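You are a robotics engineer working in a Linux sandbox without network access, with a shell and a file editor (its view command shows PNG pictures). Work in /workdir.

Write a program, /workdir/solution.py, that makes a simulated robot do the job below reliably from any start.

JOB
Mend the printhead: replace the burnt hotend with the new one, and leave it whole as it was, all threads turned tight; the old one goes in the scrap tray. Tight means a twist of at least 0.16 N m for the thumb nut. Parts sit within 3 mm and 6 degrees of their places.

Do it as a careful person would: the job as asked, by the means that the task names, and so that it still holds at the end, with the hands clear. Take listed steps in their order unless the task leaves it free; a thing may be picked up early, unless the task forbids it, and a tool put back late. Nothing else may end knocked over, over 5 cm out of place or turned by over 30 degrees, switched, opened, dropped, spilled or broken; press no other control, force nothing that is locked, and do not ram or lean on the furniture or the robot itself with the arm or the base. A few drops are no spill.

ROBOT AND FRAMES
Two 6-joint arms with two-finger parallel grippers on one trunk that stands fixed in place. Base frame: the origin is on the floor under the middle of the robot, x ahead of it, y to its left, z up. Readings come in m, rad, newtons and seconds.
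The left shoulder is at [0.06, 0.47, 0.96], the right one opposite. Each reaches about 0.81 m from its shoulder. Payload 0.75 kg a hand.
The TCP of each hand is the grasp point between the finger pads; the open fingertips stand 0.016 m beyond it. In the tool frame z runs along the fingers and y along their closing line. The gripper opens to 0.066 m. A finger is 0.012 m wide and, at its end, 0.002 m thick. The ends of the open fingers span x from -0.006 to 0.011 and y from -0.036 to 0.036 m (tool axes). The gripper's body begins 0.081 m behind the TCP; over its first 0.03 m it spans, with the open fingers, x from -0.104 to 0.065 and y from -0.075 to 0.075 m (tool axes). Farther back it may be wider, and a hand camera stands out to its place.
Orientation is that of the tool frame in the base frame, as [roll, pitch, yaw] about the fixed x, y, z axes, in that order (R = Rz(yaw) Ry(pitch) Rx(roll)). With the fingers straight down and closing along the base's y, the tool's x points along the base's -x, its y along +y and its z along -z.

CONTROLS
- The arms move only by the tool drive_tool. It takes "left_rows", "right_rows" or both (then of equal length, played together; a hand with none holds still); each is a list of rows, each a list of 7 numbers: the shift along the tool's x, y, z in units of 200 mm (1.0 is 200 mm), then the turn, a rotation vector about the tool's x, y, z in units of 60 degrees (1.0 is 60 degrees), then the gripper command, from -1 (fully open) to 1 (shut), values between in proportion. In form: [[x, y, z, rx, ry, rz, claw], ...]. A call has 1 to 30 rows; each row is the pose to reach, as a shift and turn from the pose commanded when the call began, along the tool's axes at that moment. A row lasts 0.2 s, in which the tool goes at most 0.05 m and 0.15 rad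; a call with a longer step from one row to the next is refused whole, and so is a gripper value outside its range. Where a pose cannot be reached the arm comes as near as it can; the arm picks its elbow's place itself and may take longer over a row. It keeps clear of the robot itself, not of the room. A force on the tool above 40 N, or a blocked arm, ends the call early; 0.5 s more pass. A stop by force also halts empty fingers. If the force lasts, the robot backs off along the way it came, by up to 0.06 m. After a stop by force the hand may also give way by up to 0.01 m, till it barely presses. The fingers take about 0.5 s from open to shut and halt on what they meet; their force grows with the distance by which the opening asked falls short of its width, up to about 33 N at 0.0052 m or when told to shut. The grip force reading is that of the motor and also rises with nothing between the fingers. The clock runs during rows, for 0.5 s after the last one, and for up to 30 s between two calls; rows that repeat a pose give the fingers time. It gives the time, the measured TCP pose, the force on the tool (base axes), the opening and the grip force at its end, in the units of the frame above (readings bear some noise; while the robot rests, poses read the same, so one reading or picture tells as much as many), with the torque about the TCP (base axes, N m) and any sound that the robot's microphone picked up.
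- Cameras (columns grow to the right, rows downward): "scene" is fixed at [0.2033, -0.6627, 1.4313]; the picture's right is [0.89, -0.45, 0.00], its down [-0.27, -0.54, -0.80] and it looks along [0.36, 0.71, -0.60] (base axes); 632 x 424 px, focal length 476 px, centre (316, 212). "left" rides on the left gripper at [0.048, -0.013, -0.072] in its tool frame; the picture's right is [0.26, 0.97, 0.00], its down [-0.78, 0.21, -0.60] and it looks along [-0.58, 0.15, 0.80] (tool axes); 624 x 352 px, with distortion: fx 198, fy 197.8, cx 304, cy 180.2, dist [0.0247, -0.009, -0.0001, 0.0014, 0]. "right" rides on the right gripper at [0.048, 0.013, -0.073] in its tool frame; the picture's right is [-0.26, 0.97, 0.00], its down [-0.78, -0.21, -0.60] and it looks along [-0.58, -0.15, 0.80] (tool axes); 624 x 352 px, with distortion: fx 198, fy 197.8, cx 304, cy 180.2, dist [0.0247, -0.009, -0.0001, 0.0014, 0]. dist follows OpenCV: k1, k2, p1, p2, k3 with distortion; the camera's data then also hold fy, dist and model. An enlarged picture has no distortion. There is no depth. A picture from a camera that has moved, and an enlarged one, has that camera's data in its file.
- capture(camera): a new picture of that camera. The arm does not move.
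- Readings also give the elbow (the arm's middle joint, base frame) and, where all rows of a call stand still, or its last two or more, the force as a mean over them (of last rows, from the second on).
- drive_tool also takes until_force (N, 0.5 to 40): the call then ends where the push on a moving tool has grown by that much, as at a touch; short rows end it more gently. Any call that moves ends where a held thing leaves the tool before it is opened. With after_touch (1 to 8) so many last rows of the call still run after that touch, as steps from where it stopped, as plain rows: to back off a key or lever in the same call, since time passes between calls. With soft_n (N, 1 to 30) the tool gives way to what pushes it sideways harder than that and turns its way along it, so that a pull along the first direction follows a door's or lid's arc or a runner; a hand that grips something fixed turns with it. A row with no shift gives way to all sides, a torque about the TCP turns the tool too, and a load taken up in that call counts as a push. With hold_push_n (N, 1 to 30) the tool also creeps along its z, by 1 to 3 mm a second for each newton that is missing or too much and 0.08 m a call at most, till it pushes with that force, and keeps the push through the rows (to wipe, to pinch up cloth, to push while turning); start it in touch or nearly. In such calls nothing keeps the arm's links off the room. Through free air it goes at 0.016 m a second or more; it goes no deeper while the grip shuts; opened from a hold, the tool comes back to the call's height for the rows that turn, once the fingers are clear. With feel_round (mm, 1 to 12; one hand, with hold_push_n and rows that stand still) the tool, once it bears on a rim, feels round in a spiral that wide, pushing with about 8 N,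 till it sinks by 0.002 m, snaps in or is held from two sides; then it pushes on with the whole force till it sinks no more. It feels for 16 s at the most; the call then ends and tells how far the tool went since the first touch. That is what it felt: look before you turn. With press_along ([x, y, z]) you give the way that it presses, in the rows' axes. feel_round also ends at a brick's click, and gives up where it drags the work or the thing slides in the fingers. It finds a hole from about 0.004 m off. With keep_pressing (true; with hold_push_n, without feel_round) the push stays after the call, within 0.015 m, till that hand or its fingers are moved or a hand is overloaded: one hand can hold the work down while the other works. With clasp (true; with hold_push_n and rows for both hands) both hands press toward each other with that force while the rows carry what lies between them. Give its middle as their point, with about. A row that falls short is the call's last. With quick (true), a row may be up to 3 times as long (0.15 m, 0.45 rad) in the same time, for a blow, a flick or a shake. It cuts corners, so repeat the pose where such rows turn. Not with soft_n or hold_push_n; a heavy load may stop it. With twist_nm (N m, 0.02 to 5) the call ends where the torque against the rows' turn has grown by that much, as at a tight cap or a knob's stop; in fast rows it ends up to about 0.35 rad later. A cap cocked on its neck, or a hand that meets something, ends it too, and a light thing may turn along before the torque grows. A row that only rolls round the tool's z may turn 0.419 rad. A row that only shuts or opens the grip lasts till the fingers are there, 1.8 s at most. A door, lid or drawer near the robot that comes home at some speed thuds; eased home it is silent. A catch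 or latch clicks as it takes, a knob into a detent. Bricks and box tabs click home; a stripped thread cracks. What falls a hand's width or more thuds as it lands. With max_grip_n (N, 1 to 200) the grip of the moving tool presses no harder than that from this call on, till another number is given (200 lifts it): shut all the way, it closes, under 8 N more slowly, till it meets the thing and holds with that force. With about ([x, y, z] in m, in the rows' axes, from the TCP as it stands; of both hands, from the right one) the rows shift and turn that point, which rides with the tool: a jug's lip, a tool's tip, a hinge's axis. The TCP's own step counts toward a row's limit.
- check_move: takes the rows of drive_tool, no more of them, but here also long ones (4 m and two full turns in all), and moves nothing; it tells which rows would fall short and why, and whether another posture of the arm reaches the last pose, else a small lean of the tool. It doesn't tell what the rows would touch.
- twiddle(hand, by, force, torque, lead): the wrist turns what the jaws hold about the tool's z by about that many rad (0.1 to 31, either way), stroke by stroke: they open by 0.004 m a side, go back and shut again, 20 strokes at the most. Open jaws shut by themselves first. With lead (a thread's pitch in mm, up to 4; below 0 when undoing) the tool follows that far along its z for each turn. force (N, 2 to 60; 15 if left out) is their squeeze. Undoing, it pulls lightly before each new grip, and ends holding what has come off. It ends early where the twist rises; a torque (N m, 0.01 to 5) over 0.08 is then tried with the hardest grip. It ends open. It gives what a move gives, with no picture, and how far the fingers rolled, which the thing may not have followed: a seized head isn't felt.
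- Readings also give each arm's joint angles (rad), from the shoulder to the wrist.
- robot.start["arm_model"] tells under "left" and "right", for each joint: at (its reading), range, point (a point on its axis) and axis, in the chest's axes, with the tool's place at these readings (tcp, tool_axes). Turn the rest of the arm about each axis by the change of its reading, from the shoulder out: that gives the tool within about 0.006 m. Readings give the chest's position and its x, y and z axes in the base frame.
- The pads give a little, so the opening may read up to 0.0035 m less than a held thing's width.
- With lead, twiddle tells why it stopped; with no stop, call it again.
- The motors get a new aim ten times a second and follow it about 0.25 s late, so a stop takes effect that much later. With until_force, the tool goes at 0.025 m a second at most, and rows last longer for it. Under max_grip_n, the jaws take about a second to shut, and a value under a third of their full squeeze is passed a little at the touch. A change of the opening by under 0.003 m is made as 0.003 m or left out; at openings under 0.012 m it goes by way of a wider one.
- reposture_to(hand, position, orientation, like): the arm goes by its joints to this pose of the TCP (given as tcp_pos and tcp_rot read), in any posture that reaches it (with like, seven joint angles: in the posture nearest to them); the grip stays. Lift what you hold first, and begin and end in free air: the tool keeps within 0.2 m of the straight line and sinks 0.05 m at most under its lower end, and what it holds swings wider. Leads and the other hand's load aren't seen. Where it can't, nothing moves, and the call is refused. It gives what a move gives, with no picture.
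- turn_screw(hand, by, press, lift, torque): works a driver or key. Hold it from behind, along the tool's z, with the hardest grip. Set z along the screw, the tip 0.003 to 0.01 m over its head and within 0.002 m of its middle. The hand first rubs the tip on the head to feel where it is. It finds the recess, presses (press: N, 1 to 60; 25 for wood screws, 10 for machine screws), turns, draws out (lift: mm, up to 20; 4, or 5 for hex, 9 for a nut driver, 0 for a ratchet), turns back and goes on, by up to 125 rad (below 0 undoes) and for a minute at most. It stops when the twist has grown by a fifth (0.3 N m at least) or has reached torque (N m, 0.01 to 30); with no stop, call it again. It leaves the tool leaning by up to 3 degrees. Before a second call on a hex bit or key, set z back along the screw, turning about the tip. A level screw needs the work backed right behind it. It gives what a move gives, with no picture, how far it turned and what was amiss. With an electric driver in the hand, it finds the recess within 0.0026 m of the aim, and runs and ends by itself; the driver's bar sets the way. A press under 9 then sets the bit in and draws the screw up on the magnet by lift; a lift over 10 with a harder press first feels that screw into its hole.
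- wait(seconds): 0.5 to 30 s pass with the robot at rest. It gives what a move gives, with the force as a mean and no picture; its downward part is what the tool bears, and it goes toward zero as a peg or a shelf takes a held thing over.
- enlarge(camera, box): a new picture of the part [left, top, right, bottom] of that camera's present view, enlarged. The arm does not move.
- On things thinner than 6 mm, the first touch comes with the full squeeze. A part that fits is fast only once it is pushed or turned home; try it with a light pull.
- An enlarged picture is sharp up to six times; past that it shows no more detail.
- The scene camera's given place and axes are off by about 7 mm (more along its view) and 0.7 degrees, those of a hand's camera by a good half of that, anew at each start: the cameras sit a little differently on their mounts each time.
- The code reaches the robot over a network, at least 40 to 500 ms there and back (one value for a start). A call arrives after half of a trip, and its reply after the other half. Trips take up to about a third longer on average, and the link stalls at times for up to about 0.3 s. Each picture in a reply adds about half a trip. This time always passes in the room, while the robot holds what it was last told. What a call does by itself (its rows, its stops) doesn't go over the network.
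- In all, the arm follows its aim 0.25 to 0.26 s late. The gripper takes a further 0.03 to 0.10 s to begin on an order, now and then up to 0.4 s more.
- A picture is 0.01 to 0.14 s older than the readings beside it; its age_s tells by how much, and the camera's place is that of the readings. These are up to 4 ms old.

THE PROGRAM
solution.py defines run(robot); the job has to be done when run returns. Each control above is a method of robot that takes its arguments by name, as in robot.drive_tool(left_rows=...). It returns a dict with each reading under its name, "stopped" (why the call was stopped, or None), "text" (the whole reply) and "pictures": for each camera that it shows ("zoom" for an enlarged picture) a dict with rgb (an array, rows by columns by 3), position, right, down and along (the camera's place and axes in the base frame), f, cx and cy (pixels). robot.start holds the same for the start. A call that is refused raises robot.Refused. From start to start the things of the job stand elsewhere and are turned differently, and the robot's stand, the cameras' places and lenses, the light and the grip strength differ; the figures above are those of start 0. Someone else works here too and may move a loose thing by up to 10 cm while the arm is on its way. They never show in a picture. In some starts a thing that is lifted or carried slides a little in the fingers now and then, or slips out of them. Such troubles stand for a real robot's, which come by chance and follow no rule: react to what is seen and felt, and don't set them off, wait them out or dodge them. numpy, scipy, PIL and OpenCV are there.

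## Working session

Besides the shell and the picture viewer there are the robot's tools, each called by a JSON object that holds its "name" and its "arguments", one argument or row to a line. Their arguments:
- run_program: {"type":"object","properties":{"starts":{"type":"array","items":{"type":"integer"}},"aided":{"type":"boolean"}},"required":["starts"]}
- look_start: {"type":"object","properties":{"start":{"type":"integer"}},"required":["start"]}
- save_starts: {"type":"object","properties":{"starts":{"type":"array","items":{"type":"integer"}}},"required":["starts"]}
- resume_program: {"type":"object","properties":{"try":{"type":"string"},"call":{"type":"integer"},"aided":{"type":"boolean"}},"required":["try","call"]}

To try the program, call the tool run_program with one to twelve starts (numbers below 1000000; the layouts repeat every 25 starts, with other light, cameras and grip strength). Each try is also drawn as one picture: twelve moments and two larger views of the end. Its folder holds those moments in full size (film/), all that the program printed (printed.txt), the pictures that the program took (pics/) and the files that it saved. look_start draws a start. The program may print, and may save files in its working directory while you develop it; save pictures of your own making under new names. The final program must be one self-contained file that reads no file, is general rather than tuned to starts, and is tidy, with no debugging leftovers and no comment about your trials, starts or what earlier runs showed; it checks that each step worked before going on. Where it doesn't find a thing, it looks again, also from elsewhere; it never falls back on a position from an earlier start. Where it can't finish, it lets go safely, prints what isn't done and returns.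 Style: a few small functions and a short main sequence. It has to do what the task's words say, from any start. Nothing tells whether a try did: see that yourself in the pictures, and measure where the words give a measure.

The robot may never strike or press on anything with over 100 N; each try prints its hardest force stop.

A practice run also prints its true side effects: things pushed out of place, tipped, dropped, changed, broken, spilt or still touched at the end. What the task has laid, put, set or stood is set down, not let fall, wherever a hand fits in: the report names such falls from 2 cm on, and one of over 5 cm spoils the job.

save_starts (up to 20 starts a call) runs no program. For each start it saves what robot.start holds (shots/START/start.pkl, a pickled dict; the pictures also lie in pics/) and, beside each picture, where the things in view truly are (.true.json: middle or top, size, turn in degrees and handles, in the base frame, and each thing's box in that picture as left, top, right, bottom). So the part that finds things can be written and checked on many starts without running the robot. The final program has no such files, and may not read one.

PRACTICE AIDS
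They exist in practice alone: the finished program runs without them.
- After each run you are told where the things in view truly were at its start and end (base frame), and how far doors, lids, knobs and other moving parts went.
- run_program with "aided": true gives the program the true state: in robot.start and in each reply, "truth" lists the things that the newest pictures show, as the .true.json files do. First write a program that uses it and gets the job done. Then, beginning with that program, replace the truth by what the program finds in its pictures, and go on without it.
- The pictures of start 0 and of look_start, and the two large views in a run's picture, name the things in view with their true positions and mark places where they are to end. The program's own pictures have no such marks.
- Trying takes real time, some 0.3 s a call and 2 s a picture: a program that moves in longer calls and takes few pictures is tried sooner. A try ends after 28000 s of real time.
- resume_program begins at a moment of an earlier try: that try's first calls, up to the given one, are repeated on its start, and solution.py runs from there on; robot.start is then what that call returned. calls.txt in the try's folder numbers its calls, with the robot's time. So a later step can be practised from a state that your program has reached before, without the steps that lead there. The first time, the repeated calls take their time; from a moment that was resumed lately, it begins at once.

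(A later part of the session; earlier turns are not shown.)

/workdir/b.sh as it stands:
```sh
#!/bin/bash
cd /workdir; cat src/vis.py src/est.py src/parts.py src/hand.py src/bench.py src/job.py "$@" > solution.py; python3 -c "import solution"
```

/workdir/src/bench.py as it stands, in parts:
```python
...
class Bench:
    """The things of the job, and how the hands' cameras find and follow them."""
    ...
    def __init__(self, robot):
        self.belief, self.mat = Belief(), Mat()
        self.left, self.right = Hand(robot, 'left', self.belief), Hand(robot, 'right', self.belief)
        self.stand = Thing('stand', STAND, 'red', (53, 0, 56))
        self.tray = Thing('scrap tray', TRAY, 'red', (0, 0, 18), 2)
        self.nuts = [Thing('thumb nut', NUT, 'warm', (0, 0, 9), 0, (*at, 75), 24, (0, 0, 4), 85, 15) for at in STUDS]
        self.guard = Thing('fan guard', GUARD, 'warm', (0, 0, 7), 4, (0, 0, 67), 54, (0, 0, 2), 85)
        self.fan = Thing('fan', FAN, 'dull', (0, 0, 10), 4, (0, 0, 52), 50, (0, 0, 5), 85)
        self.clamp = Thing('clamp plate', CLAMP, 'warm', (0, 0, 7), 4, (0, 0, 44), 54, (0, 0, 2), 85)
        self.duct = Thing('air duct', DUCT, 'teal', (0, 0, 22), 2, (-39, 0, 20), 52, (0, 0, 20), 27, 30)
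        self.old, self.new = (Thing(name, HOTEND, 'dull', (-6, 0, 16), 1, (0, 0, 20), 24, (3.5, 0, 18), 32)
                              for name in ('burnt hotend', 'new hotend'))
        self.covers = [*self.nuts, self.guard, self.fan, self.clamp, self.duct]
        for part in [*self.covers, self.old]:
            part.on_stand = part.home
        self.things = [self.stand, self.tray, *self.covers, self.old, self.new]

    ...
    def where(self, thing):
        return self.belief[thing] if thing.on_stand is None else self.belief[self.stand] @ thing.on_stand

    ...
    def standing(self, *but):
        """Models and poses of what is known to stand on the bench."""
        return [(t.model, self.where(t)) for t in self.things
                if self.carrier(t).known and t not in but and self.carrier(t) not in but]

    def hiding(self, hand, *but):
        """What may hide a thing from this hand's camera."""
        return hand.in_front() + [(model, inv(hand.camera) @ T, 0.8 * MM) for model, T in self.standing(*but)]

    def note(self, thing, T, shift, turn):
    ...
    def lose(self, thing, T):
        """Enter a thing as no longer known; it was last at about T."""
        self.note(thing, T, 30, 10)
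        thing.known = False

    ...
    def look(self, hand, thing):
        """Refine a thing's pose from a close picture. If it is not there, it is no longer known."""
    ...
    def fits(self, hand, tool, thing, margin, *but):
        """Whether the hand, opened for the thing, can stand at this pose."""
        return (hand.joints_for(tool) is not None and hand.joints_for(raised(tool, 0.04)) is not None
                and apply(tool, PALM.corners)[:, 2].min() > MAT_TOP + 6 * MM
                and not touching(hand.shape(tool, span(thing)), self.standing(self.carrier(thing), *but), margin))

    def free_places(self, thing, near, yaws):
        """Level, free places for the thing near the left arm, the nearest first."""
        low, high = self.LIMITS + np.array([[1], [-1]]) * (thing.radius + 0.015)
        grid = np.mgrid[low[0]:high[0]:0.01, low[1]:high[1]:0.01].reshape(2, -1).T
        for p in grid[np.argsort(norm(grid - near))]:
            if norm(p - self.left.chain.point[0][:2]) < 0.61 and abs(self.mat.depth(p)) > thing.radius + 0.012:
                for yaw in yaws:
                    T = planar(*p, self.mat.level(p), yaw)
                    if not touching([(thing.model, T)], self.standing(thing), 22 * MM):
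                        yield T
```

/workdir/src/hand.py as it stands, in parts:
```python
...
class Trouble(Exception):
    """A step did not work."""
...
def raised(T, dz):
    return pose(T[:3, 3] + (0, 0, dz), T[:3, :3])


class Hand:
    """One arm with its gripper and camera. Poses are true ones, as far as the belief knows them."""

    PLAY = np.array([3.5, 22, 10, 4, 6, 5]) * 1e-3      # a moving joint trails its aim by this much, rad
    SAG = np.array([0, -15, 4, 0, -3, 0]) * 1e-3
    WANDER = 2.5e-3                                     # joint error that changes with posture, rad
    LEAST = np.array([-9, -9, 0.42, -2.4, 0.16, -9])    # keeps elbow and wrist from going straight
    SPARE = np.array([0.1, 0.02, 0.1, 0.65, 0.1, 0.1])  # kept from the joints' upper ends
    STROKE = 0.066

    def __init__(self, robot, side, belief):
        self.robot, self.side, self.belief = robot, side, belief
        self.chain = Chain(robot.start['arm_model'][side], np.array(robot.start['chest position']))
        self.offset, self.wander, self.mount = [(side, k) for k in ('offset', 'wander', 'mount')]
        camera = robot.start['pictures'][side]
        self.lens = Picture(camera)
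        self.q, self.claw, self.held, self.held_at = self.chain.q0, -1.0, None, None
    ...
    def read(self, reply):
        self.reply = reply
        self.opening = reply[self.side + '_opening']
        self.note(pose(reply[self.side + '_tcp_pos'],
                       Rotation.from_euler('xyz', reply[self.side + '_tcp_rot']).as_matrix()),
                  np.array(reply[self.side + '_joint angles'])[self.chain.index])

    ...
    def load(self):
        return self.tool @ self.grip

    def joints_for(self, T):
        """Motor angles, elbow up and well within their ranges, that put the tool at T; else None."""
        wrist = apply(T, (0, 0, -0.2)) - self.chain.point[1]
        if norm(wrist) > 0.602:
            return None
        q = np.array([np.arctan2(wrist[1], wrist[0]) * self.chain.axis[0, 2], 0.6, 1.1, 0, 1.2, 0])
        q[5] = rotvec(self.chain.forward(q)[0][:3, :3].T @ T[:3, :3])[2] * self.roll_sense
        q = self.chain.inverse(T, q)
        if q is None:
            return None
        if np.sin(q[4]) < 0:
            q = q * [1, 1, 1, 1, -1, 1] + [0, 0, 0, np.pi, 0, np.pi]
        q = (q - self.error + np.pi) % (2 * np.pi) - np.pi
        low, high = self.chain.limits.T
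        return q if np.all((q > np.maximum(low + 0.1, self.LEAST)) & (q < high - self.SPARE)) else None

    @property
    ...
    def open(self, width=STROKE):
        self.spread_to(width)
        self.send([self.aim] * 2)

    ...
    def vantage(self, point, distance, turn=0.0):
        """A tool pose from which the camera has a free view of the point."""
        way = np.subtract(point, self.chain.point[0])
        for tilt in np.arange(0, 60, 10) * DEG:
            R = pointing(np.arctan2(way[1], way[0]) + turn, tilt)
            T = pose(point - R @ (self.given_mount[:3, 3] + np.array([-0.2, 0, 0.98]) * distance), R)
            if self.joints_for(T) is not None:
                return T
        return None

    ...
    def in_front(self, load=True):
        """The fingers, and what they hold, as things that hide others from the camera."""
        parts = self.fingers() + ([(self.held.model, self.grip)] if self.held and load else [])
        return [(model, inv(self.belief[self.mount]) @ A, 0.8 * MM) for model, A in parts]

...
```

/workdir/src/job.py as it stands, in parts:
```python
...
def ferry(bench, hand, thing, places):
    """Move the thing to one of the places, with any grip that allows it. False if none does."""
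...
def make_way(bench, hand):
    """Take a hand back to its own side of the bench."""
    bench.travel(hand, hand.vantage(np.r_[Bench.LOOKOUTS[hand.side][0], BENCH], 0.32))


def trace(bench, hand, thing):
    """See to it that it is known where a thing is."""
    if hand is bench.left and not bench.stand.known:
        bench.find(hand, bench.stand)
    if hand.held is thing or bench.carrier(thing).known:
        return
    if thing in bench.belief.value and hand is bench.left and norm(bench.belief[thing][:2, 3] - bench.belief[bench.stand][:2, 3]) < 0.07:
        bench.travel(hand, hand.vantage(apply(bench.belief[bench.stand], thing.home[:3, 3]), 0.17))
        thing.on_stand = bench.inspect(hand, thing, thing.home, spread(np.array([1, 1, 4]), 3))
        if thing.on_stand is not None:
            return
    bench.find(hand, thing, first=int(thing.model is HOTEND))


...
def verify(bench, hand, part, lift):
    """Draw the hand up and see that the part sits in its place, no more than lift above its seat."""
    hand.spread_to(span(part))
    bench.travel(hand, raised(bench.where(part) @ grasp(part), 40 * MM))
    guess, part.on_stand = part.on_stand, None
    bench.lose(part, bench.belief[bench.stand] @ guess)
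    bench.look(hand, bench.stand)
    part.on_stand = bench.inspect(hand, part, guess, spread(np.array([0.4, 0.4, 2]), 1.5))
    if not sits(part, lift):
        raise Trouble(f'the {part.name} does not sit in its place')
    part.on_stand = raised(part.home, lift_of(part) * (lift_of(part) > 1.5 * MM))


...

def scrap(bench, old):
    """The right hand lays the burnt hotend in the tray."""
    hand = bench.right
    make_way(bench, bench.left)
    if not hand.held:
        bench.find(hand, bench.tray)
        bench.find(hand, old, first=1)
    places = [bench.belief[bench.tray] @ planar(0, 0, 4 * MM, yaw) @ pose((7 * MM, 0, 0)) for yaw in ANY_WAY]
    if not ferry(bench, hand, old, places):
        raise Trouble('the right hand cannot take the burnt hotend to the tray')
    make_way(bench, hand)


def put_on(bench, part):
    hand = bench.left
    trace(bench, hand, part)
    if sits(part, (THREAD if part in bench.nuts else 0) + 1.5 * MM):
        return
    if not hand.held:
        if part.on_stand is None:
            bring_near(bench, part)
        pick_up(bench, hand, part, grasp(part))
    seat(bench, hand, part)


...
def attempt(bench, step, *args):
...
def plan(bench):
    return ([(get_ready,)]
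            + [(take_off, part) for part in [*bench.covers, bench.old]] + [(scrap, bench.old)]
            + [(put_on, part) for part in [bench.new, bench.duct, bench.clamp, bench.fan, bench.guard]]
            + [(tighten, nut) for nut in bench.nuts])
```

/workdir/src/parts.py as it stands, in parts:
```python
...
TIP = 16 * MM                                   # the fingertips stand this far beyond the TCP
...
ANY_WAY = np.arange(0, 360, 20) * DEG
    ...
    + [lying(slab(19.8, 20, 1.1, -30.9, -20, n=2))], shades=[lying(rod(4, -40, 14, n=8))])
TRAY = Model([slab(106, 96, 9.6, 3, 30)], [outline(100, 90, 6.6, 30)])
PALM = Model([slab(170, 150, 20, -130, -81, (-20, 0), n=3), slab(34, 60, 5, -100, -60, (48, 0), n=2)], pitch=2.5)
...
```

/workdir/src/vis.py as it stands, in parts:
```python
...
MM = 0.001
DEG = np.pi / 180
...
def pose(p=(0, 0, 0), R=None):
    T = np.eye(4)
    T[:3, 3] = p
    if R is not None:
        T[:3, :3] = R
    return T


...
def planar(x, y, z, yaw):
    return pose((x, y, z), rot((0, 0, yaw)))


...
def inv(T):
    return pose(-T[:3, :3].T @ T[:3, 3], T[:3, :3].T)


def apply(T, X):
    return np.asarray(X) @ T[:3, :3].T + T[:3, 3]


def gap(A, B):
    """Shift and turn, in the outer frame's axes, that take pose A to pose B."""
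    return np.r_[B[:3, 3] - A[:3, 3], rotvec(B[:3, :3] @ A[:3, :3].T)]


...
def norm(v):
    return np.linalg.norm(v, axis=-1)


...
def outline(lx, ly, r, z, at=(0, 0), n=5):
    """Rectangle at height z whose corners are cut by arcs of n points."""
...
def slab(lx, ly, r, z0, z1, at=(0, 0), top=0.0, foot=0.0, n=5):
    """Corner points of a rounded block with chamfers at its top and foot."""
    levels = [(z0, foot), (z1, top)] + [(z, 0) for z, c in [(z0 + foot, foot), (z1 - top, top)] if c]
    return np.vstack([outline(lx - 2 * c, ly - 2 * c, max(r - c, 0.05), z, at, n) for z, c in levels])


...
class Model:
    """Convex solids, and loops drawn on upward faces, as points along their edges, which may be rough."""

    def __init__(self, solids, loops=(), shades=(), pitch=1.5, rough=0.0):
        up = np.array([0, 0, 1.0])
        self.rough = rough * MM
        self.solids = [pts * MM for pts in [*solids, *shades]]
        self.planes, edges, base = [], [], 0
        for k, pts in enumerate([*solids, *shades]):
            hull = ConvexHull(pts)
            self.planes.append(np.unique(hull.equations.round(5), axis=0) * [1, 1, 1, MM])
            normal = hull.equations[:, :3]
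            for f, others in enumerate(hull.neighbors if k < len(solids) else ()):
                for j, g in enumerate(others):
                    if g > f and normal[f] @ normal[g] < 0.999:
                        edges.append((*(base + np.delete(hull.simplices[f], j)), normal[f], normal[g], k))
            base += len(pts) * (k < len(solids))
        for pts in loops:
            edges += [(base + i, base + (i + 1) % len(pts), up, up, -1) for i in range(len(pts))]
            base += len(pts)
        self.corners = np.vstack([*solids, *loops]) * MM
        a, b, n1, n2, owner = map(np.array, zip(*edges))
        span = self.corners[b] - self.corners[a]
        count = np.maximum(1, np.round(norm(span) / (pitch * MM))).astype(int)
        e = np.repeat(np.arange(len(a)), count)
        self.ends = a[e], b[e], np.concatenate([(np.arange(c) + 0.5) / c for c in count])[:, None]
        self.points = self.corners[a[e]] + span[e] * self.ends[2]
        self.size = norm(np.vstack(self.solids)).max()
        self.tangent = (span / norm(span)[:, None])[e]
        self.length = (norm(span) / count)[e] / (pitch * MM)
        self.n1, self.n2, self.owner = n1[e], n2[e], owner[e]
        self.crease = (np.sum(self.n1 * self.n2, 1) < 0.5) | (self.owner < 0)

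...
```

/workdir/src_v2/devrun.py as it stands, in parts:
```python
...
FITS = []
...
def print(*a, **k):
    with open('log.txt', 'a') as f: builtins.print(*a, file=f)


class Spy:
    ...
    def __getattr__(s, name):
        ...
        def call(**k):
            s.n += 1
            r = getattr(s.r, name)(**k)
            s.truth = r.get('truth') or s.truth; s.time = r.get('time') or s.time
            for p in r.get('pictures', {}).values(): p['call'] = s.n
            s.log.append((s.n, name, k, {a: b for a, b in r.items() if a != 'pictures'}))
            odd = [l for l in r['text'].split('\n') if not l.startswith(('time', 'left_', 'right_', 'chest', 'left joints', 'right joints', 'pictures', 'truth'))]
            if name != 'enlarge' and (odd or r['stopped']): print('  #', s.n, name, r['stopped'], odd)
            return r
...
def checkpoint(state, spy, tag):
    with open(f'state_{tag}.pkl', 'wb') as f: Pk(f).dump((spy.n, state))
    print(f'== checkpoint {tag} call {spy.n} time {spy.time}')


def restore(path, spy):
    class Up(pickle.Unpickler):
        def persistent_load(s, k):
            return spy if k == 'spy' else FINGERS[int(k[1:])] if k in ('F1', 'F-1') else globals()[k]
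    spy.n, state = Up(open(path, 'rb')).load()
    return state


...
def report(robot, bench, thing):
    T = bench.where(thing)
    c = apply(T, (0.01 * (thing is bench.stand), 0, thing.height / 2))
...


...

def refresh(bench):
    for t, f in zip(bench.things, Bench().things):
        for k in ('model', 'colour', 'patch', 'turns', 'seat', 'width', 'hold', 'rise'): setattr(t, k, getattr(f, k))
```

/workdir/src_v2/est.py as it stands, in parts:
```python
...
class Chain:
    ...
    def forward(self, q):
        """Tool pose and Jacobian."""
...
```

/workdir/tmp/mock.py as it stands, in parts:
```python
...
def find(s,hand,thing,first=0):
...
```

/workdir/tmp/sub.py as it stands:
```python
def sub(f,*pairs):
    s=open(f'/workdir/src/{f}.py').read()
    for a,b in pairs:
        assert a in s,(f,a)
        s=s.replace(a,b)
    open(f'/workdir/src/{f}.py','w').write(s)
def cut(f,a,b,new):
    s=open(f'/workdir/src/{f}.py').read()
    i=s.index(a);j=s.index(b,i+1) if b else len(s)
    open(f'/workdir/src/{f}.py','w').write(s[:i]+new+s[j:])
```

```bash
cd /workdir/tmp; python3 - <<'EOF'
from sub import *
sub('hand',("""    LEAST = np.array([-9, -9, 0.42, -2.4, 0.16, -9])    # keeps elbow and wrist from going straight
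    SPARE = np.array([0.1, 0.02, 0.1, 0.65, 0.1, 0.1])  # kept from the joints' upper ends
""","""    LEAST = np.array([-9, -9, 0.33, -9, 0.08, -9])      # keeps elbow and wrist from going straight
    SLACK = np.array([10, 2, 15, 60, 14, 20]) * 1e-2    # a plan keeps this far from the joints' ends
"""),
("""    def joints_for(self, T):
        \"\"\"Motor angles, elbow up and well within their ranges, that put the tool at T; else None.\"\"\"""","""    def joints_for(self, T, slack=0.0):
        \"\"\"Motor angles, elbow up and within their ranges, that put the tool at T; else None.\"\"\""""),
("> 0.602:","> 0.605:"),
("np.all((q > np.maximum(low + 0.1, self.LEAST)) & (q < high - self.SPARE)) else None\n","""np.all((q > np.maximum(low, self.LEAST) + slack) & (q < high - 0.005 - slack)) else None

    def reaches(self, T):
        return self.joints_for(T, self.SLACK) is not None
"""),
("            if self.joints_for(T) is not None:\n                return T","            if self.reaches(T):\n                return T"))
sub('bench',("hand.joints_for(tool) is not None and hand.joints_for(raised(tool, 0.04)) is not None","hand.reaches(tool) and hand.reaches(raised(tool, 0.04))"),
("(thing.radius + 0.015)","(thing.radius + 0.03)"))
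EOF
(python3 mock.py 0 1 3 4 5 6 7 8 9 10 11 12 > m1.txt 2>&1 & python3 mock.py 13 14 15 16 17 18 19 20 21 22 23 24 > m2.txt 2>&1; wait); cat m1.txt m2.txt | cut -c1-3,75-200 | awk '{printf "%s | ", $0; if (NR%2==0) print ""}'
cd /workdir; python3 - <<'EOF'
s=open('src/devrun.py').read()
s=s[:s.index('def refresh')]+'''def refresh(bench, robot):
    for t, f in zip(bench.things, Bench(Dummy(robot)).things):
        for k in ('model', 'colour', 'patch', 'turns', 'seat', 'width', 'hold', 'rise', 'squeeze'): setattr(t, k, getattr(f, k))


class Dummy:
    def __init__(s, robot): s.start = pickle.load(open('/workdir/shots/0/start.pkl', 'rb'))


def traced(name):
    f = globals()[name]
    def g(bench, hand, *a, **k):
        print(f'> {name} call {hand.robot.n} t={hand.robot.time}', hand.side, *[x.name for x in a if isinstance(x, Thing)])
        r = f(bench, hand, *a, **k)
        if name == 'sight': print('    on stand', gap(hand.held.home, r) * [1e3, 1e3, 1e3, 1 / DEG, 1 / DEG, 1 / DEG], 'F', hand.reply[hand.side + '_wrist_force'])
        if name == 'wring': print('    wring', r, [(l[3]['left_wrist_torque'][2]) for l in hand.robot.log[-13:] if l[1] == 'drive_tool'])
        return r
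    globals()[name] = g
for _n in ('pick_up', 'set_down', 'sight', 'wring', 'do_up', 'undo', 'seat', 'recover'): traced(_n)
_in = Bench.inspect
def _i(self, hand, part, near, cov):
    r = _in(self, hand, part, near, cov)
    print(f"  inspect {hand.robot.n} {part.name} {FITS[-1]['match']:.2f}", None if r is None else gap(part.home, r) * [1e3, 1e3, 1e3, 1 / DEG, 1 / DEG, 1 / DEG]); return r
Bench.inspect = _i
_rc = Bench.recognise
def _r(self, hand, thing, spot):
    r = _rc(self, hand, thing, spot); print('  recognise', hand.robot.n, thing.name, (spot * 1000).round(), r); return r
Bench.recognise = _r


def main(robot):
    if RESUME:
        bench, first = restore(RESUME, robot); refresh(bench, robot)
    else:
        bench, first = Bench(robot), 0
    for k, (step, *args) in list(enumerate(plan(bench)))[first:LAST]:
        print(f'=== {k} {step.__name__}', *[a.name for a in args])
        attempt(bench, step, *args)
        for a in args: report(robot, bench, a)
        checkpoint((bench, k + 1), robot, k + 1)
    make_way(bench, bench.left)
    builtins.print('DONE', robot.n, robot.time)
'''
s=s.replace("            odd = [l","            if name != 'enlarge': s.last = r\n            odd = [l")
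open('src/devrun.py','w').write(s)
EOF
cat > r.sh <<'EOF'
#!/bin/bash
# r.sh [state.pkl|-] [last]
cd /workdir; R=None; [ -n "$1" ] && [ "$1" != "-" ] && R="'/workdir/runs/$1'"; echo -e "\nRESUME, LAST = $R, ${2:-None}" > src/cfg.py; ./b.sh src/devrun.py src/cfg.py
EOF
chmod +x r.sh; ./r.sh
```

```text
0 [) [48.  6.] r tilt 25 az 0 [66.  5.] l tilt 45 az 244 [51.  8.] l tilt 0 az 0 512 219 6.7 | 1 [) [49.  6.] r tilt 25 az 0 [66.  6.] l tilt 45 az 244 [52. 10.] l tilt 0 az 0 511 219 13.0 | 
3 [) [49.  6.] r tilt 25 az 0 [66.  5.] l tilt 45 az 244 [51.  8.] l tilt 0 az 0 513 219 13.1 | 4 [) [48.  6.] r tilt 25 az 0 [65.  4.] l tilt 45 az 244 [51.  8.] l tilt 0 az 0 512 219 11.2 | 
5 [) [49.  6.] r tilt 25 az 0 [66.  7.] l tilt 45 az 244 [52. 10.] l tilt 0 az 0 512 220 13.7 | 6 [) [48.  6.] r tilt 25 az 0 [65.  4.] l tilt 45 az 244 [51.  8.] l tilt 0 az 0 512 219 14.8 | 
7 [) [49.  6.] r tilt 25 az 0 [67.  9.] l tilt 35 az 240 [54. 12.] l tilt 0 az 0 502 218 6.3 | 8 [) [47.  6.] r tilt 25 az 0 [64.  2.] l tilt 50 az 244 [49.  6.] l tilt 0 az 0 516 221 6.3 | 
9 [) [49.  6.] r tilt 25 az 0 [66.  6.] l tilt 45 az 244 [52. 10.] l tilt 0 az 0 511 219 11.8 | 10 6) [47.  6.] r tilt 25 az 0 [64.  3.] l tilt 45 az 244 [49.  6.] l tilt 0 az 0 513 219 12.4 | 
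11 6) [48.  6.] r tilt 25 az 0 [65.  4.] l tilt 45 az 244 [51.  8.] l tilt 0 az 0 511 219 5.6 | 12 6) [47.  6.] r tilt 25 az 0 [65.  5.] l tilt 40 az 244 [51.  8.] l tilt 0 az 0 511 219 5.4 | 
13  [48.  6.] r tilt 25 az 0 [65.  4.] l tilt 45 az 244 [51.  8.] l tilt 0 az 0 512 219 14.9 | 14 6) [49.  6.] r tilt 25 az 0 [66.  5.] l tilt 45 az 244 [51.  8.] l tilt 0 az 0 507 218 13.3 | 
15 6) [48.  6.] r tilt 25 az 0 [65.  3.] l tilt 45 az 240 [50.  7.] l tilt 0 az 0 515 220 6.7 | 16 6) [49.  6.] r tilt 25 az 0 [66.  4.] l tilt 50 az 244 [51.  8.] l tilt 0 az 0 513 220 6.8 | 
17 6) [49.  6.] r tilt 25 az 0 [66.  6.] l tilt 40 az 240 [51.  8.] l tilt 0 az 0 513 221 12.5 | 18 6) [47.  6.] r tilt 25 az 0 [65.  3.] l tilt 45 az 240 [49.  6.] l tilt 0 az 0 512 219 16.4 | 
19 6) [47.  6.] r tilt 25 az 0 [64.  4.] l tilt 40 az 240 [51.  8.] l tilt 0 az 0 514 220 6.8 | 20 6) [48.  6.] r tilt 25 az 0 [65.  4.] l tilt 45 az 244 [51.  8.] l tilt 0 az 0 514 220 14.1 | 
21 6) [48.  6.] r tilt 25 az 0 [65.  5.] l tilt 40 az 244 [51.  8.] l tilt 0 az 0 510 219 13.7 | 22 6) [48.  6.] r tilt 25 az 0 [66.  5.] l tilt 45 az 244 [51.  8.] l tilt 0 az 0 512 219 7.2 | 
23 6) [47.  6.] r tilt 25 az 0 [64.  6.] l tilt 35 az 244 [52. 10.] l tilt 0 az 0 513 219 5.1 | 24 6) [48.  6.] r tilt 25 az 0 [65.  6.] l tilt 40 az 244 [52. 10.] l tilt 0 az 0 512 219 5.5 | 
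```

{"name": "run_program", "arguments": {
  "starts": [13,4],
  "aided": true
}}

```text
start 13: the program ran to its end; ended at 771 s after 395 calls; force stops 0; side effects: none; picture: runs/019_start13/film.png
truly, at the start (base frame, m): print head stand middle [0.503, 0.291, 0.782], turned -90.0 degrees; new hotend middle [0.653, 0.046, 0.76], turned 91.0 degrees; clamp plate middle [0.503, 0.301, 0.788], turned -90.0 degrees; heat sink fan middle [0.503, 0.301, 0.799], turned -90.0 degrees; fan guard middle [0.503, 0.301, 0.811], turned -90.0 degrees; air duct middle [0.503, 0.34, 0.776], turned -90.0 degrees; thumb nut middle [0.523, 0.281, 0.821], turned -90.0 degrees; thumb nut middle [0.483, 0.321, 0.821], turned -90.0 degrees; scrap tray top [0.646, -0.336, 0.752], turned -91.0 degrees; print head board middle [0.58, -0.14, 0.744], turned -91.0 degrees
truly, at the end (base frame, m): print head stand middle [0.501, 0.292, 0.782], turned -89.0 degrees; new hotend middle [0.653, 0.046, 0.76], turned 91.0 degrees; clamp plate middle [0.6, 0.399, 0.744], turned -89.0 degrees; heat sink fan middle [0.615, 0.315, 0.747], turned -89.0 degrees; fan guard middle [0.458, 0.479, 0.744], turned -89.0 degrees; air duct middle [0.539, 0.461, 0.755], turned -88.0 degrees; thumb nut middle [0.452, 0.416, 0.746], turned -58.0 degrees; thumb nut middle [0.581, 0.464, 0.746], turned -57.0 degrees; burnt hotend middle [0.643, -0.331, 0.764], turned 114.0 degrees; scrap tray top [0.646, -0.336, 0.752], turned -91.0 degrees; scrap tray middle [0.646, -0.336, 0.763], turned -91.0 degrees; print head board middle [0.58, -0.14, 0.744], turned -91.0 degrees; print head leaflet middle [0.862, -0.15, 0.873], turned -90.0 degrees
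CRASH 395 Trouble('too many tries')

start 4: the program ran to its end; ended at 982 s after 421 calls; force stops 0; side effects: none; picture: runs/019_start4/film.png
truly, at the start (base frame, m): print head stand middle [0.461, 0.282, 0.782], turned -81.0 degrees; new hotend middle [0.649, 0.051, 0.76], turned 93.0 degrees; clamp plate middle [0.459, 0.291, 0.788], turned -81.0 degrees; heat sink fan middle [0.459, 0.291, 0.799], turned -81.0 degrees; fan guard middle [0.459, 0.291, 0.811], turned -81.0 degrees; air duct middle [0.454, 0.33, 0.776], turned -81.0 degrees; thumb nut middle [0.482, 0.275, 0.821], turned -81.0 degrees; thumb nut middle [0.437, 0.308, 0.821], turned -81.0 degrees; scrap tray top [0.655, -0.331, 0.752], turned -89.0 degrees; print head board middle [0.582, -0.137, 0.744], turned -89.0 degrees
truly, at the end (base frame, m): print head stand middle [0.457, 0.283, 0.782], turned -79.0 degrees; new hotend middle [0.649, 0.051, 0.76], turned 93.0 degrees; clamp plate middle [0.573, 0.408, 0.744], turned -80.0 degrees; heat sink fan middle [0.449, 0.464, 0.747], turned -80.0 degrees; fan guard middle [0.563, 0.319, 0.744], turned -80.0 degrees; air duct middle [0.573, 0.26, 0.755], turned -80.0 degrees; thumb nut middle [0.431, 0.401, 0.746], turned -44.0 degrees; thumb nut middle [0.5, 0.406, 0.746], turned -47.0 degrees; burnt hotend middle [0.648, -0.333, 0.764], turned -150.0 degrees; scrap tray top [0.655, -0.331, 0.752], turned -89.0 degrees; scrap tray middle [0.655, -0.331, 0.763], turned -89.0 degrees; print head board middle [0.582, -0.137, 0.744], turned -89.0 degrees; print head leaflet middle [0.855, -0.108, 0.873], turned -90.0 degrees
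CRASH 421 Trouble('too many tries')
```

```bash
cd /workdir; grep -n "===\|Trying\|==.check" runs/019_start13/log.txt | tail -22; sed -n '/=== 8/,$p' runs/019_start13/log.txt | cut -c1-170 | head -70
```

```text
17:== checkpoint 1 call 25 time 48.8
18:=== 1 take_off thumb nut
29:== checkpoint 2 call 64 time 151.4
30:=== 2 take_off thumb nut
41:== checkpoint 3 call 105 time 246.2
42:=== 3 take_off fan guard
52:== checkpoint 4 call 120 time 266.1
53:=== 4 take_off fan
63:== checkpoint 5 call 136 time 288.0
64:=== 5 take_off clamp plate
74:== checkpoint 6 call 153 time 311.1
75:=== 6 take_off air duct
86:== checkpoint 7 call 168 time 331.8
87:=== 7 take_off burnt hotend
97:== checkpoint 8 call 186 time 358.6
98:=== 8 scrap burnt hotend
114:Trying again: the burnt hotend is not where it was.
137:Trying again: the burnt hotend is nowhere to be seen.
164:Trying again: the burnt hotend is nowhere to be seen.
192:Trying again: the burnt hotend is nowhere to be seen.
220:Trying again: the burnt hotend is nowhere to be seen.
246:Trying again: the burnt hotend is nowhere to be seen.
=== 8 scrap burnt hotend
  survey 189 scrap tray [array([ 660., -330.,  766.])]
  match 190 scrap tray 0.99 [0.02 0.08 1.35] [-0.08 -0.13  0.06] f=543
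  recognise 190 scrap tray [ 660. -330.  766.] True
  survey 192 burnt hotend [array([427.,  31., 756.]), array([373., 118., 756.]), array([485.,  55., 764.]), array([457., 205., 756.]), array([575., 264., 756.])]
  match 193 burnt hotend 0.92 [-1.21 -1.43 -8.67] [-1.04  0.58 -0.04] f=906
  recognise 193 burnt hotend [485.  55. 764.] True
> pick_up call 193 t=370.8 right burnt hotend
  match 195 burnt hotend 0.83 [-1.48 -3.08 -9.82] [-0.7   0.51 -0.09] f=584
  match 197 burnt hotend 0.84 [-0.25 -0.35 -1.15] [-0.01  0.02  0.01] f=586
  load 209 burnt hotend 0.88 [0.24 0.09 0.21] [-0.35 -0.34 -0.2 ] open 0.0231
> set_down call 209 t=399.6 right
  load 211 burnt hotend 0.91 [-0.07  0.09  0.05] [-0.1  -0.19 -0.01] open 0.0231
  match 215 burnt hotend 0.00 [0. 0. 0.] [0. 0. 0.] f=592
  match 215 burnt hotend 0.00 [0. 0. 0.] [0. 0. 0.] f=592
  match 215 burnt hotend 0.00 [0. 0. 0.] [0. 0. 0.] f=592
Trying again: the burnt hotend is not where it was.
> recover call 215 t=410.4 left
> recover call 216 t=411.9 right
  survey 221 scrap tray [array([ 671., -329.,  766.])]
  match 222 scrap tray 0.98 [0.15 0.07 8.16] [ 0.16 -0.86  0.03] f=578
  recognise 222 scrap tray [ 671. -329.  766.] True
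  survey 224 burnt hotend [array([ 691., -388.,  764.])]
  recognise 225 burnt hotend [ 691. -388.  764.] False
  survey 227 burnt hotend [array([389.,  78., 756.]), array([ 666., -265.,  764.])]
  recognise 228 burnt hotend [ 666. -265.  764.] False
  recognise 229 burnt hotend [389.  78. 756.] False
  survey 231 burnt hotend []
  survey 233 burnt hotend [array([ 392., -137.,  756.])]
  recognise 234 burnt hotend [ 392. -137.  756.] False
  survey 236 burnt hotend []
  survey 238 burnt hotend [array([ 370., -121.,  756.])]
  recognise 239 burnt hotend [ 370. -121.  756.] False
  survey 241 burnt hotend []
  survey 243 burnt hotend [array([ 381., -263.,  756.]), array([582., 271., 756.]), array([757., 401., 756.])]
  recognise 244 burnt hotend [ 381. -263.  756.] False
  recognise 245 burnt hotend [582. 271. 756.] False
  recognise 246 burnt hotend [757. 401. 756.] False
  survey 248 burnt hotend []
Trying again: the burnt hotend is nowhere to be seen.
> recover call 248 t=474.7 left
> recover call 249 t=476.1 right
  survey 253 scrap tray [array([ 669., -329.,  766.])]
  match 254 scrap tray 0.97 [-0.23 -0.02  3.01] [ 0.   -0.31  0.03] f=568
  recognise 254 scrap tray [ 669. -329.  766.] True
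  survey 256 burnt hotend [array([ 693., -388.,  764.])]
  recognise 257 burnt hotend [ 693. -388.  764.] False
  survey 259 burnt hotend [array([389.,  80., 756.]), array([ 666., -265.,  764.]), array([473., 194., 756.])]
  recognise 260 burnt hotend [ 666. -265.  764.] False
  recognise 261 burnt hotend [389.  80. 756.] False
  recognise 262 burnt hotend [473. 194. 756.] False
  survey 264 burnt hotend [array([ 714., -345.,  764.])]
  recognise 265 burnt hotend [ 714. -345.  764.] False
  survey 267 burnt hotend [array([ 388., -132.,  756.])]
  recognise 268 burnt hotend [ 388. -132.  756.] False
  survey 270 burnt hotend []
  survey 272 burnt hotend [array([759., 404., 756.])]
  recognise 273 burnt hotend [759. 404. 756.] False
  survey 275 burnt hotend [array([ 394., -442.,  756.])]
  recognise 276 burnt hotend [ 394. -442.  756.] False
  survey 278 burnt hotend [array([ 380., -265.,  756.]), array([583., 269., 756.]), array([749., 413., 756.]), array([ 611., -254.,  764.])]
  recognise 279 burnt hotend [ 611. -254.  764.] False
  recognise 280 burnt hotend [ 380. -265.  756.] False
  recognise 281 burnt hotend [583. 269. 756.] False
  recognise 282 burnt hotend [749. 413. 756.] False
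  survey 284 burnt hotend []
Trying again: the burnt hotend is nowhere to be seen.
> recover call 284 t=548.0 left
> recover call 285 t=549.5 right
  survey 289 scrap tray [array([ 666., -330.,  766.])]
```

```bash
cd /workdir/tmp; python3 - <<'EOF'
from sub import *
sub('vis',("shades=(), pitch=1.5, rough=0.0):","shades=(), pitch=1.5, rough=0.0, hollow=False):"),
('''        for pts in loops:
''','''        if hollow:
            del self.solids[:len(solids)], self.planes[:len(solids)]
        for pts in loops:
'''),
('''    """Convex solids, and loops drawn on upward faces, as points along their edges, which may be rough."""''',
'''    """Convex solids, and loops drawn on upward faces, as points along their edges, which may be rough.

    Shades only hide and touch other things; of a hollow model, nothing else does."""'''))
sub('parts',("TRAY = Model([slab(106, 96, 9.6, 3, 30)], [outline(100, 90, 6.6, 30)])","""TRAY = Model([slab(106, 96, 9.6, 3, 30)], [outline(100, 90, 6.6, 30)], hollow=True,
             shades=[slab(*size, 1, 0, 30, side * np.array(at), n=2)
                     for side in (1, -1) for size, at in [((3, 96), (51.5, 0)), ((106, 3), (0, 46.5))]])"""))
cut('job','def scrap(','def put_on','''def scrap(bench, old):
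    """The right hand lays the burnt hotend in the tray."""
    hand = bench.right
    make_way(bench, bench.left)
    bench.find(hand, bench.tray)
    if not hand.held:
        bench.find(hand, old, first=1)
    if hand.held or not in_tray(bench, old):
        places = [bench.belief[bench.tray] @ planar(0, 0, 4 * MM, yaw) @ pose((7 * MM, 0, 0)) for yaw in ANY_WAY]
        ferry(bench, hand, old, places)
        bench.look(hand, bench.tray)
    if not in_tray(bench, old):
        raise Trouble('the burnt hotend is not in the tray')
    make_way(bench, hand)


def in_tray(bench, thing):
    return np.all(np.abs(apply(inv(bench.belief[bench.tray]) @ bench.where(thing), (-7 * MM, 0, 0))[:2]) < 35 * MM)


''')
EOF
cd ..; ./r.sh 019_start13/state_8.pkl
```

```text
(no output)
```

{"name": "resume_program", "arguments": {
  "try": "019_start13",
  "call": 186,
  "aided": true
}}

```text
start 13: the program ran to its end; ended at 1169 s after 383 calls; force stops 0; side effects: none; picture: runs/020_start13/film.png
truly, at the start (base frame, m): print head stand middle [0.503, 0.291, 0.782], turned -90.0 degrees; new hotend middle [0.653, 0.046, 0.76], turned 91.0 degrees; clamp plate middle [0.503, 0.301, 0.788], turned -90.0 degrees; heat sink fan middle [0.503, 0.301, 0.799], turned -90.0 degrees; fan guard middle [0.503, 0.301, 0.811], turned -90.0 degrees; air duct middle [0.503, 0.34, 0.776], turned -90.0 degrees; thumb nut middle [0.523, 0.281, 0.821], turned -90.0 degrees; thumb nut middle [0.483, 0.321, 0.821], turned -90.0 degrees; scrap tray top [0.646, -0.336, 0.752], turned -91.0 degrees; print head board middle [0.58, -0.14, 0.744], turned -91.0 degrees
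truly, at the end (base frame, m): print head stand middle [0.501, 0.292, 0.782], turned -89.0 degrees; new hotend middle [0.501, 0.309, 0.772], turned 94.0 degrees; clamp plate middle [0.501, 0.302, 0.788], turned -89.0 degrees; heat sink fan middle [0.615, 0.315, 0.747], turned -89.0 degrees; fan guard middle [0.458, 0.479, 0.744], turned -89.0 degrees; air duct middle [0.5, 0.341, 0.776], turned -89.0 degrees; thumb nut middle [0.452, 0.416, 0.746], turned -58.0 degrees; thumb nut middle [0.581, 0.464, 0.746], turned -57.0 degrees; burnt hotend middle [0.639, -0.334, 0.764], turned 176.0 degrees; scrap tray top [0.646, -0.336, 0.752], turned -91.0 degrees; scrap tray middle [0.646, -0.336, 0.763], turned -91.0 degrees; print head board middle [0.58, -0.14, 0.744], turned -91.0 degrees; print head leaflet middle [0.862, -0.15, 0.873], turned -90.0 degrees
CRASH 569 Trouble('too many tries')
```

```bash
cd /workdir; sed -n '/=== 9/,$p' runs/020_start13/log.txt | cut -c1-150 | grep -v "^> sight" | head -150
```

```text
=== 9 put_on new hotend
> pick_up call 215 t=413.9 left new hotend
  match 217 new hotend 0.90 [-1.28 -0.56  1.06] [-0.31 -0.01 -0.53] f=775
  match 219 new hotend 0.90 [-0.18 -0.31  0.04] [-0.06  0.02 -0.08] f=810
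  load 231 new hotend 0.86 [ 0.89 -0.    1.55] [ 0.31 -0.11 -0.46] open 0.0498
> set_down call 231 t=448.7 left
  load 233 new hotend 0.92 [-2.49  0.03  1.37] [-0.11 -7.74 -0.2 ] open 0.0498
  match 237 new hotend 0.92 [-0.53  0.17 -0.68] [0.05 0.21 0.51] f=804
> pick_up call 237 t=460.0 left new hotend
  match 239 new hotend 0.86 [ 1.27 -0.64  0.03] [-0.06 -0.3   0.22] f=606
  match 241 new hotend 0.83 [ 0.5  -0.01 -0.24] [ 0.05 -0.15  0.07] f=570
  load 250 new hotend 0.88 [-2.    0.18 -5.94] [ 0.12 -0.83  0.34] open 0.0231
> seat call 250 t=483.2 left new hotend
  load 252 new hotend 0.91 [ 0.19  0.09 -0.19] [-0.15  0.15 -0.14] open 0.0231
  match 253 stand 0.90 [-1.46 -0.19 -0.35] [-0.02  0.18  0.08] f=346
    on stand [ 1.53 -2.05 76.57  0.52 -0.96  0.28] F [3.2, 0.5, -1.7]
  load 255 new hotend 0.87 [-0.02 -0.06  0.03] [ 0.13 -0.    0.15] open 0.0231
  match 256 stand 0.91 [-0.25 -0.09 -0.27] [-0.02  0.09 -0.03] f=264
    on stand [-1.87 -3.51 17.65  0.3  -0.04  0.04] F [-0.5, 0.4, -1.6]
  load 263 new hotend 0.89 [ 0.1  -0.27 -0.16] [0.45 0.01 0.11] open 0.0231
  match 264 stand 0.89 [-0.42 -0.09 -0.35] [-0.04  0.02  0.  ] f=242
    on stand [-0.43 -0.33  7.71  0.53 -0.22  0.04] F [0.5, 0.0, -1.8]
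  match 268 stand 0.90 [-0.05 -0.06  0.02] [-0.12 -0.01 -0.  ] f=329
  inspect 269 new hotend 0.92 [-0.24  0.22 -0.45  0.08  0.34 -0.64]
    new hotend at [499.8  307.87 771.86] -89.0 | true ([0.501, 0.309, 0.772], 93.0, 90)
== checkpoint 10 call 269 time 508.8
=== 10 put_on air duct
> pick_up call 269 t=508.8 left air duct
  match 271 air duct 0.98 [-0.11  0.77 -0.  ] [ 0.01  0.01 -0.03] f=867
  match 273 air duct 0.97 [-0.42 -0.73 -0.28] [-0.04  0.05 -0.04] f=800
  load 281 air duct 0.99 [0.61 0.01 0.35] [-0.15 -0.23  0.56] open 0.0513
> seat call 281 t=526.0 left air duct
  load 283 air duct 0.99 [ 0.09 -0.01 -0.21] [0.07 0.08 0.09] open 0.0513
  match 284 stand 0.91 [-0.29  0.61 -0.05] [ 0.09  0.08 -0.04] f=433
    on stand [-0.52 -1.93 74.69  0.33  0.01 -0.07] F [-7.0, 2.7, -2.9]
  load 286 air duct 0.97 [-0.13  0.01  0.32] [ 0.   -0.08 -0.06] open 0.0513
  match 287 stand 0.86 [-0.53 -0.31 -0.5 ] [ 0.08  0.09 -0.1 ] f=353
    on stand [-2.95  0.69  8.53  0.08 -0.14  0.25] F [0.0, 0.7, -1.5]
  load 294 air duct 0.93 [-0.26 -0.04  0.67] [-0.26  0.18  0.02] open 0.0513
  match 295 stand 0.87 [-0.49 -0.21 -0.07] [ 0.04  0.06 -0.05] f=338
    on stand [-0.13 -0.33  2.49 -0.08 -0.26  0.11] F [2.9, -1.1, -4.9]
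  # 297 drive_tool None ['heard: snap']
  match 300 stand 0.82 [ 0.5   0.06 -0.06] [-0.06  0.03  0.04] f=374
  inspect 301 air duct 0.99 [ 0.17 -0.17  1.01  0.28 -0.3  -0.1 ]
    air duct at [499.59 346.74 775.5 ] -89.0 | true ([0.5, 0.341, 0.776], -89.0, 0)
== checkpoint 11 call 301 time 553.7
=== 11 put_on clamp plate
> pick_up call 301 t=553.7 left clamp plate
  match 303 clamp plate 0.99 [-0.37 -0.21 -0.93] [ 0.01  0.08 -0.02] f=536
  match 305 clamp plate 0.99 [ 0.07 -0.03 -0.14] [ 0.01 -0.02 -0.01] f=520
  load 315 clamp plate 1.00 [ 0.19  0.02 -0.75] [0.08 0.01 0.19] open 0.0534
> seat call 315 t=574.4 left clamp plate
  load 317 clamp plate 0.98 [ 0.11 -0.06 -0.11] [ 0.06  0.16 -0.04] open 0.0534
  match 318 stand 0.87 [ 0.25 -0.22  0.64] [-0.04 -0.05 -0.  ] f=347
    on stand [-3.04 -3.09 48.19  0.28 -0.45  0.18] F [-2.3, 0.4, -0.2]
  load 320 clamp plate 0.99 [ 0.01  0.02 -0.08] [0.01 0.32 0.03] open 0.0534
  match 321 stand 0.88 [ 0.14 -0.21 -0.02] [-0.02 -0.02 -0.  ] f=337
    on stand [-2.93 -3.59 40.86 -0.37 -0.32 -0.06] F [-7.2, 2.4, -1.1]
  load 328 clamp plate 0.99 [ 0.05 -0.03 -0.15] [-0.02  0.22 -0.08] open 0.0534
  match 329 stand 0.87 [-0.61  0.27  0.13] [-0.01  0.05  0.2 ] f=316
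    on stand [ 0.21  0.31 31.6   0.04 -0.26 -0.24] F [8.5, -2.9, -0.6]
  match 333 stand 0.46 [ 0.17 -0.18  0.11] [-0.04 -0.09  0.04] f=331
  match 333 stand 0.46 [ 0.18 -0.19  0.11] [-0.05 -0.1   0.05] f=331
  match 333 stand 0.46 [ 0.18 -0.19  0.11] [-0.05 -0.1   0.05] f=331
Trying again: the stand is not where it was.
> recover call 333 t=598.3 left
> recover call 335 t=604.2 right
  survey 338 stand [array([490., 256., 796.]), array([517., 256., 796.])]
  recognise 339 stand [490. 256. 796.] False
  recognise 340 stand [517. 256. 796.] False
  survey 342 stand [array([490., 252., 796.]), array([516., 258., 796.])]
  recognise 343 stand [516. 258. 796.] False
  recognise 344 stand [490. 252. 796.] False
  survey 346 stand []
  survey 348 stand [array([512., 264., 796.])]
  recognise 349 stand [512. 264. 796.] False
  survey 351 stand [array([491., 252., 796.]), array([518., 254., 796.])]
  recognise 352 stand [491. 252. 796.] False
  recognise 353 stand [518. 254. 796.] False
  survey 355 stand [array([489., 257., 796.]), array([515., 256., 796.])]
  recognise 356 stand [489. 257. 796.] False
  recognise 357 stand [515. 256. 796.] False
  survey 359 stand []
  survey 361 stand [array([490., 254., 796.]), array([516., 254., 796.])]
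  recognise 362 stand [490. 254. 796.] False
  recognise 363 stand [516. 254. 796.] False
  survey 365 stand []
  survey 367 stand [array([491., 256., 796.])]
  recognise 368 stand [491. 256. 796.] False
  survey 370 stand [array([518., 255., 796.])]
  recognise 371 stand [518. 255. 796.] False
  survey 373 stand [array([489., 268., 796.])]
  recognise 374 stand [489. 268. 796.] False
  survey 376 stand []
  survey 378 stand []
  survey 380 stand []
Trying again: the stand is nowhere to be seen.
> recover call 380 t=716.9 left
> recover call 381 t=718.1 right
  survey 384 stand [array([490., 255., 796.]), array([517., 257., 796.])]
  recognise 385 stand [517. 257. 796.] False
  recognise 386 stand [490. 255. 796.] False
  survey 388 stand [array([489., 252., 796.]), array([516., 258., 796.])]
  recognise 389 stand [516. 258. 796.] False
  recognise 390 stand [489. 252. 796.] False
  survey 392 stand []
  survey 394 stand [array([512., 263., 796.])]
  recognise 395 stand [512. 263. 796.] False
  survey 397 stand [array([492., 253., 796.]), array([518., 254., 796.])]
  recognise 398 stand [492. 253. 796.] False
  recognise 399 stand [518. 254. 796.] False
  survey 401 stand [array([489., 257., 796.]), array([516., 256., 796.])]
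  recognise 402 stand [489. 257. 796.] False
  recognise 403 stand [516. 256. 796.] False
  survey 405 stand [array([517., 255., 796.])]
  recognise 406 stand [517. 255. 796.] False
  survey 408 stand [array([490., 254., 796.]), array([517., 256., 796.])]
  recognise 409 stand [517. 256. 796.] False
  recognise 410 stand [490. 254. 796.] False
  survey 412 stand []
  survey 414 stand [array([491., 255., 796.])]
  recognise 415 stand [491. 255. 796.] False
  survey 417 stand [array([518., 253., 796.])]
  recognise 418 stand [518. 253. 796.] False
  survey 420 stand [array([489., 267., 796.])]
  recognise 421 stand [489. 267. 796.] False
  survey 423 stand []
  survey 425 stand []
  survey 427 stand []
Trying again: the stand is nowhere to be seen.
> recover call 427 t=828.4 left
> recover call 428 t=829.7 right
  survey 431 stand [array([490., 256., 796.]), array([517., 257., 796.])]
  recognise 432 stand [490. 256. 796.] False
  recognise 433 stand [517. 257. 796.] False
  survey 435 stand [array([489., 248., 796.]), array([516., 257., 796.])]
  recognise 436 stand [516. 257. 796.] False
  recognise 437 stand [489. 248. 796.] False
  survey 439 stand []
  survey 441 stand [array([513., 263., 796.])]
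  recognise 442 stand [513. 263. 796.] False
  survey 444 stand [array([491., 252., 796.]), array([518., 255., 796.])]
  recognise 445 stand [518. 255. 796.] False
  recognise 446 stand [491. 252. 796.] False
  survey 448 stand [array([489., 257., 796.]), array([516., 256., 796.])]
  recognise 449 stand [489. 257. 796.] False
  recognise 450 stand [516. 256. 796.] False
  survey 452 stand [array([517., 255., 796.])]
  recognise 453 stand [517. 255. 796.] False
  survey 455 stand [array([490., 254., 796.]), array([517., 254., 796.])]
```

```bash
cd /workdir; cat >> src/devrun.py <<'EOF'


_fo = Hand.follow
def _f(self, joints, free=True):
    q0, sag, play = self.q.copy(), self.sag.copy(), self.play.copy()
    _fo(self, joints, free)
    d = gap(self.chain.forward(joints[-1])[0] @ pose((0, 0, TIP)), self.chain.forward(self.q)[0] @ pose((0, 0, TIP)))
    with open('moves.txt', 'a') as f:
        builtins.print(self.robot.n, self.side[0], len(joints), int(free), 'go', np.round((joints[-1] - q0) * 1e3).astype(int), 'short', np.round((joints[-1] - self.q) * 1e3).astype(int),
                       'mm', (d[:3] * 1e3).round(1), 'sag', np.round(sag * 1e3).astype(int), 'play', np.round(play * 1e3).astype(int), file=f)
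Hand.follow = _f
EOF
cd tmp; python3 - <<'EOF'
from sub import *
sub('bench',('''        return hand.in_front() + [(model, inv(hand.camera) @ T, 0.8 * MM) for model, T in self.standing(*but)]
''','''        others = self.standing(*but)
        if self.stand in but and any(self.astray(t) for t in self.things):
            others.append((HEAP, self.belief[self.stand]))
        return hand.in_front() + [(model, inv(hand.camera) @ T, 0.8 * MM) for model, T in others]

    def astray(self, part):
        """Whether a part was lost sight of over the stand."""
        lost = part.seat and not part.known and part.on_stand is None and part not in (self.left.held, self.right.held)
        return lost and part in self.belief.value and norm((self.belief[part] - self.belief[self.stand])[:2, 3]) < 0.08
'''))
sub('parts',("PALM = ","HEAP = Model([slab(80, 60, 1, 20, 88, (-10, 0), n=2)])          # where the parts lie on the stand\nPALM = "))
sub('job',("    if thing in bench.belief.value and hand is bench.left and norm(bench.belief[thing][:2, 3] - bench.belief[bench.stand][:2, 3]) < 0.07:","    if bench.astray(thing):"),
("""    guess, part.on_stand = part.on_stand, None
    bench.lose(part, bench.belief[bench.stand] @ guess)
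    bench.look(hand, bench.stand)
""","""    guess = part.on_stand
    bench.lose(part, bench.where(part))
    bench.look(hand, bench.stand)
"""))
sub('bench',("(3.5, 0, 18), 32)","(3.5, 0, 18), 32, 30)"))
EOF
cd ..; ./r.sh 020_start13/state_9.pkl; grep checkpoint runs/020_start13/log.txt
```

```text
== checkpoint 9 call 215 time 413.9
== checkpoint 10 call 269 time 508.8
== checkpoint 11 call 301 time 553.7
```

{"name": "resume_program", "arguments": {
  "try": "020_start13",
  "call": 215,
  "aided": true
}}

```text
start 13: the program ran to its end; ended at 1000 s after 395 calls; force stops 0; side effects: none; picture: runs/021_start13/film.png
truly, at the start (base frame, m): print head stand middle [0.503, 0.291, 0.782], turned -90.0 degrees; new hotend middle [0.653, 0.046, 0.76], turned 91.0 degrees; clamp plate middle [0.503, 0.301, 0.788], turned -90.0 degrees; heat sink fan middle [0.503, 0.301, 0.799], turned -90.0 degrees; fan guard middle [0.503, 0.301, 0.811], turned -90.0 degrees; air duct middle [0.503, 0.34, 0.776], turned -90.0 degrees; thumb nut middle [0.523, 0.281, 0.821], turned -90.0 degrees; thumb nut middle [0.483, 0.321, 0.821], turned -90.0 degrees; scrap tray top [0.646, -0.336, 0.752], turned -91.0 degrees; print head board middle [0.58, -0.14, 0.744], turned -91.0 degrees
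truly, at the end (base frame, m): print head stand middle [0.504, 0.291, 0.782], turned -90.0 degrees; new hotend middle [0.504, 0.308, 0.772], turned -104.0 degrees; clamp plate middle [0.568, 0.364, 0.755], turned -85.0 degrees; heat sink fan middle [0.616, 0.314, 0.747], turned -90.0 degrees; fan guard middle [0.458, 0.479, 0.744], turned -89.0 degrees; air duct middle [0.504, 0.34, 0.776], turned -90.0 degrees; thumb nut middle [0.452, 0.416, 0.746], turned -58.0 degrees; thumb nut middle [0.581, 0.464, 0.746], turned -57.0 degrees; burnt hotend middle [0.639, -0.334, 0.764], turned 175.0 degrees; scrap tray top [0.646, -0.336, 0.752], turned -91.0 degrees; scrap tray middle [0.646, -0.336, 0.763], turned -91.0 degrees; print head board middle [0.58, -0.14, 0.744], turned -91.0 degrees; print head leaflet middle [0.862, -0.15, 0.873], turned -90.0 degrees
CRASH 610 Trouble('too many tries')
```

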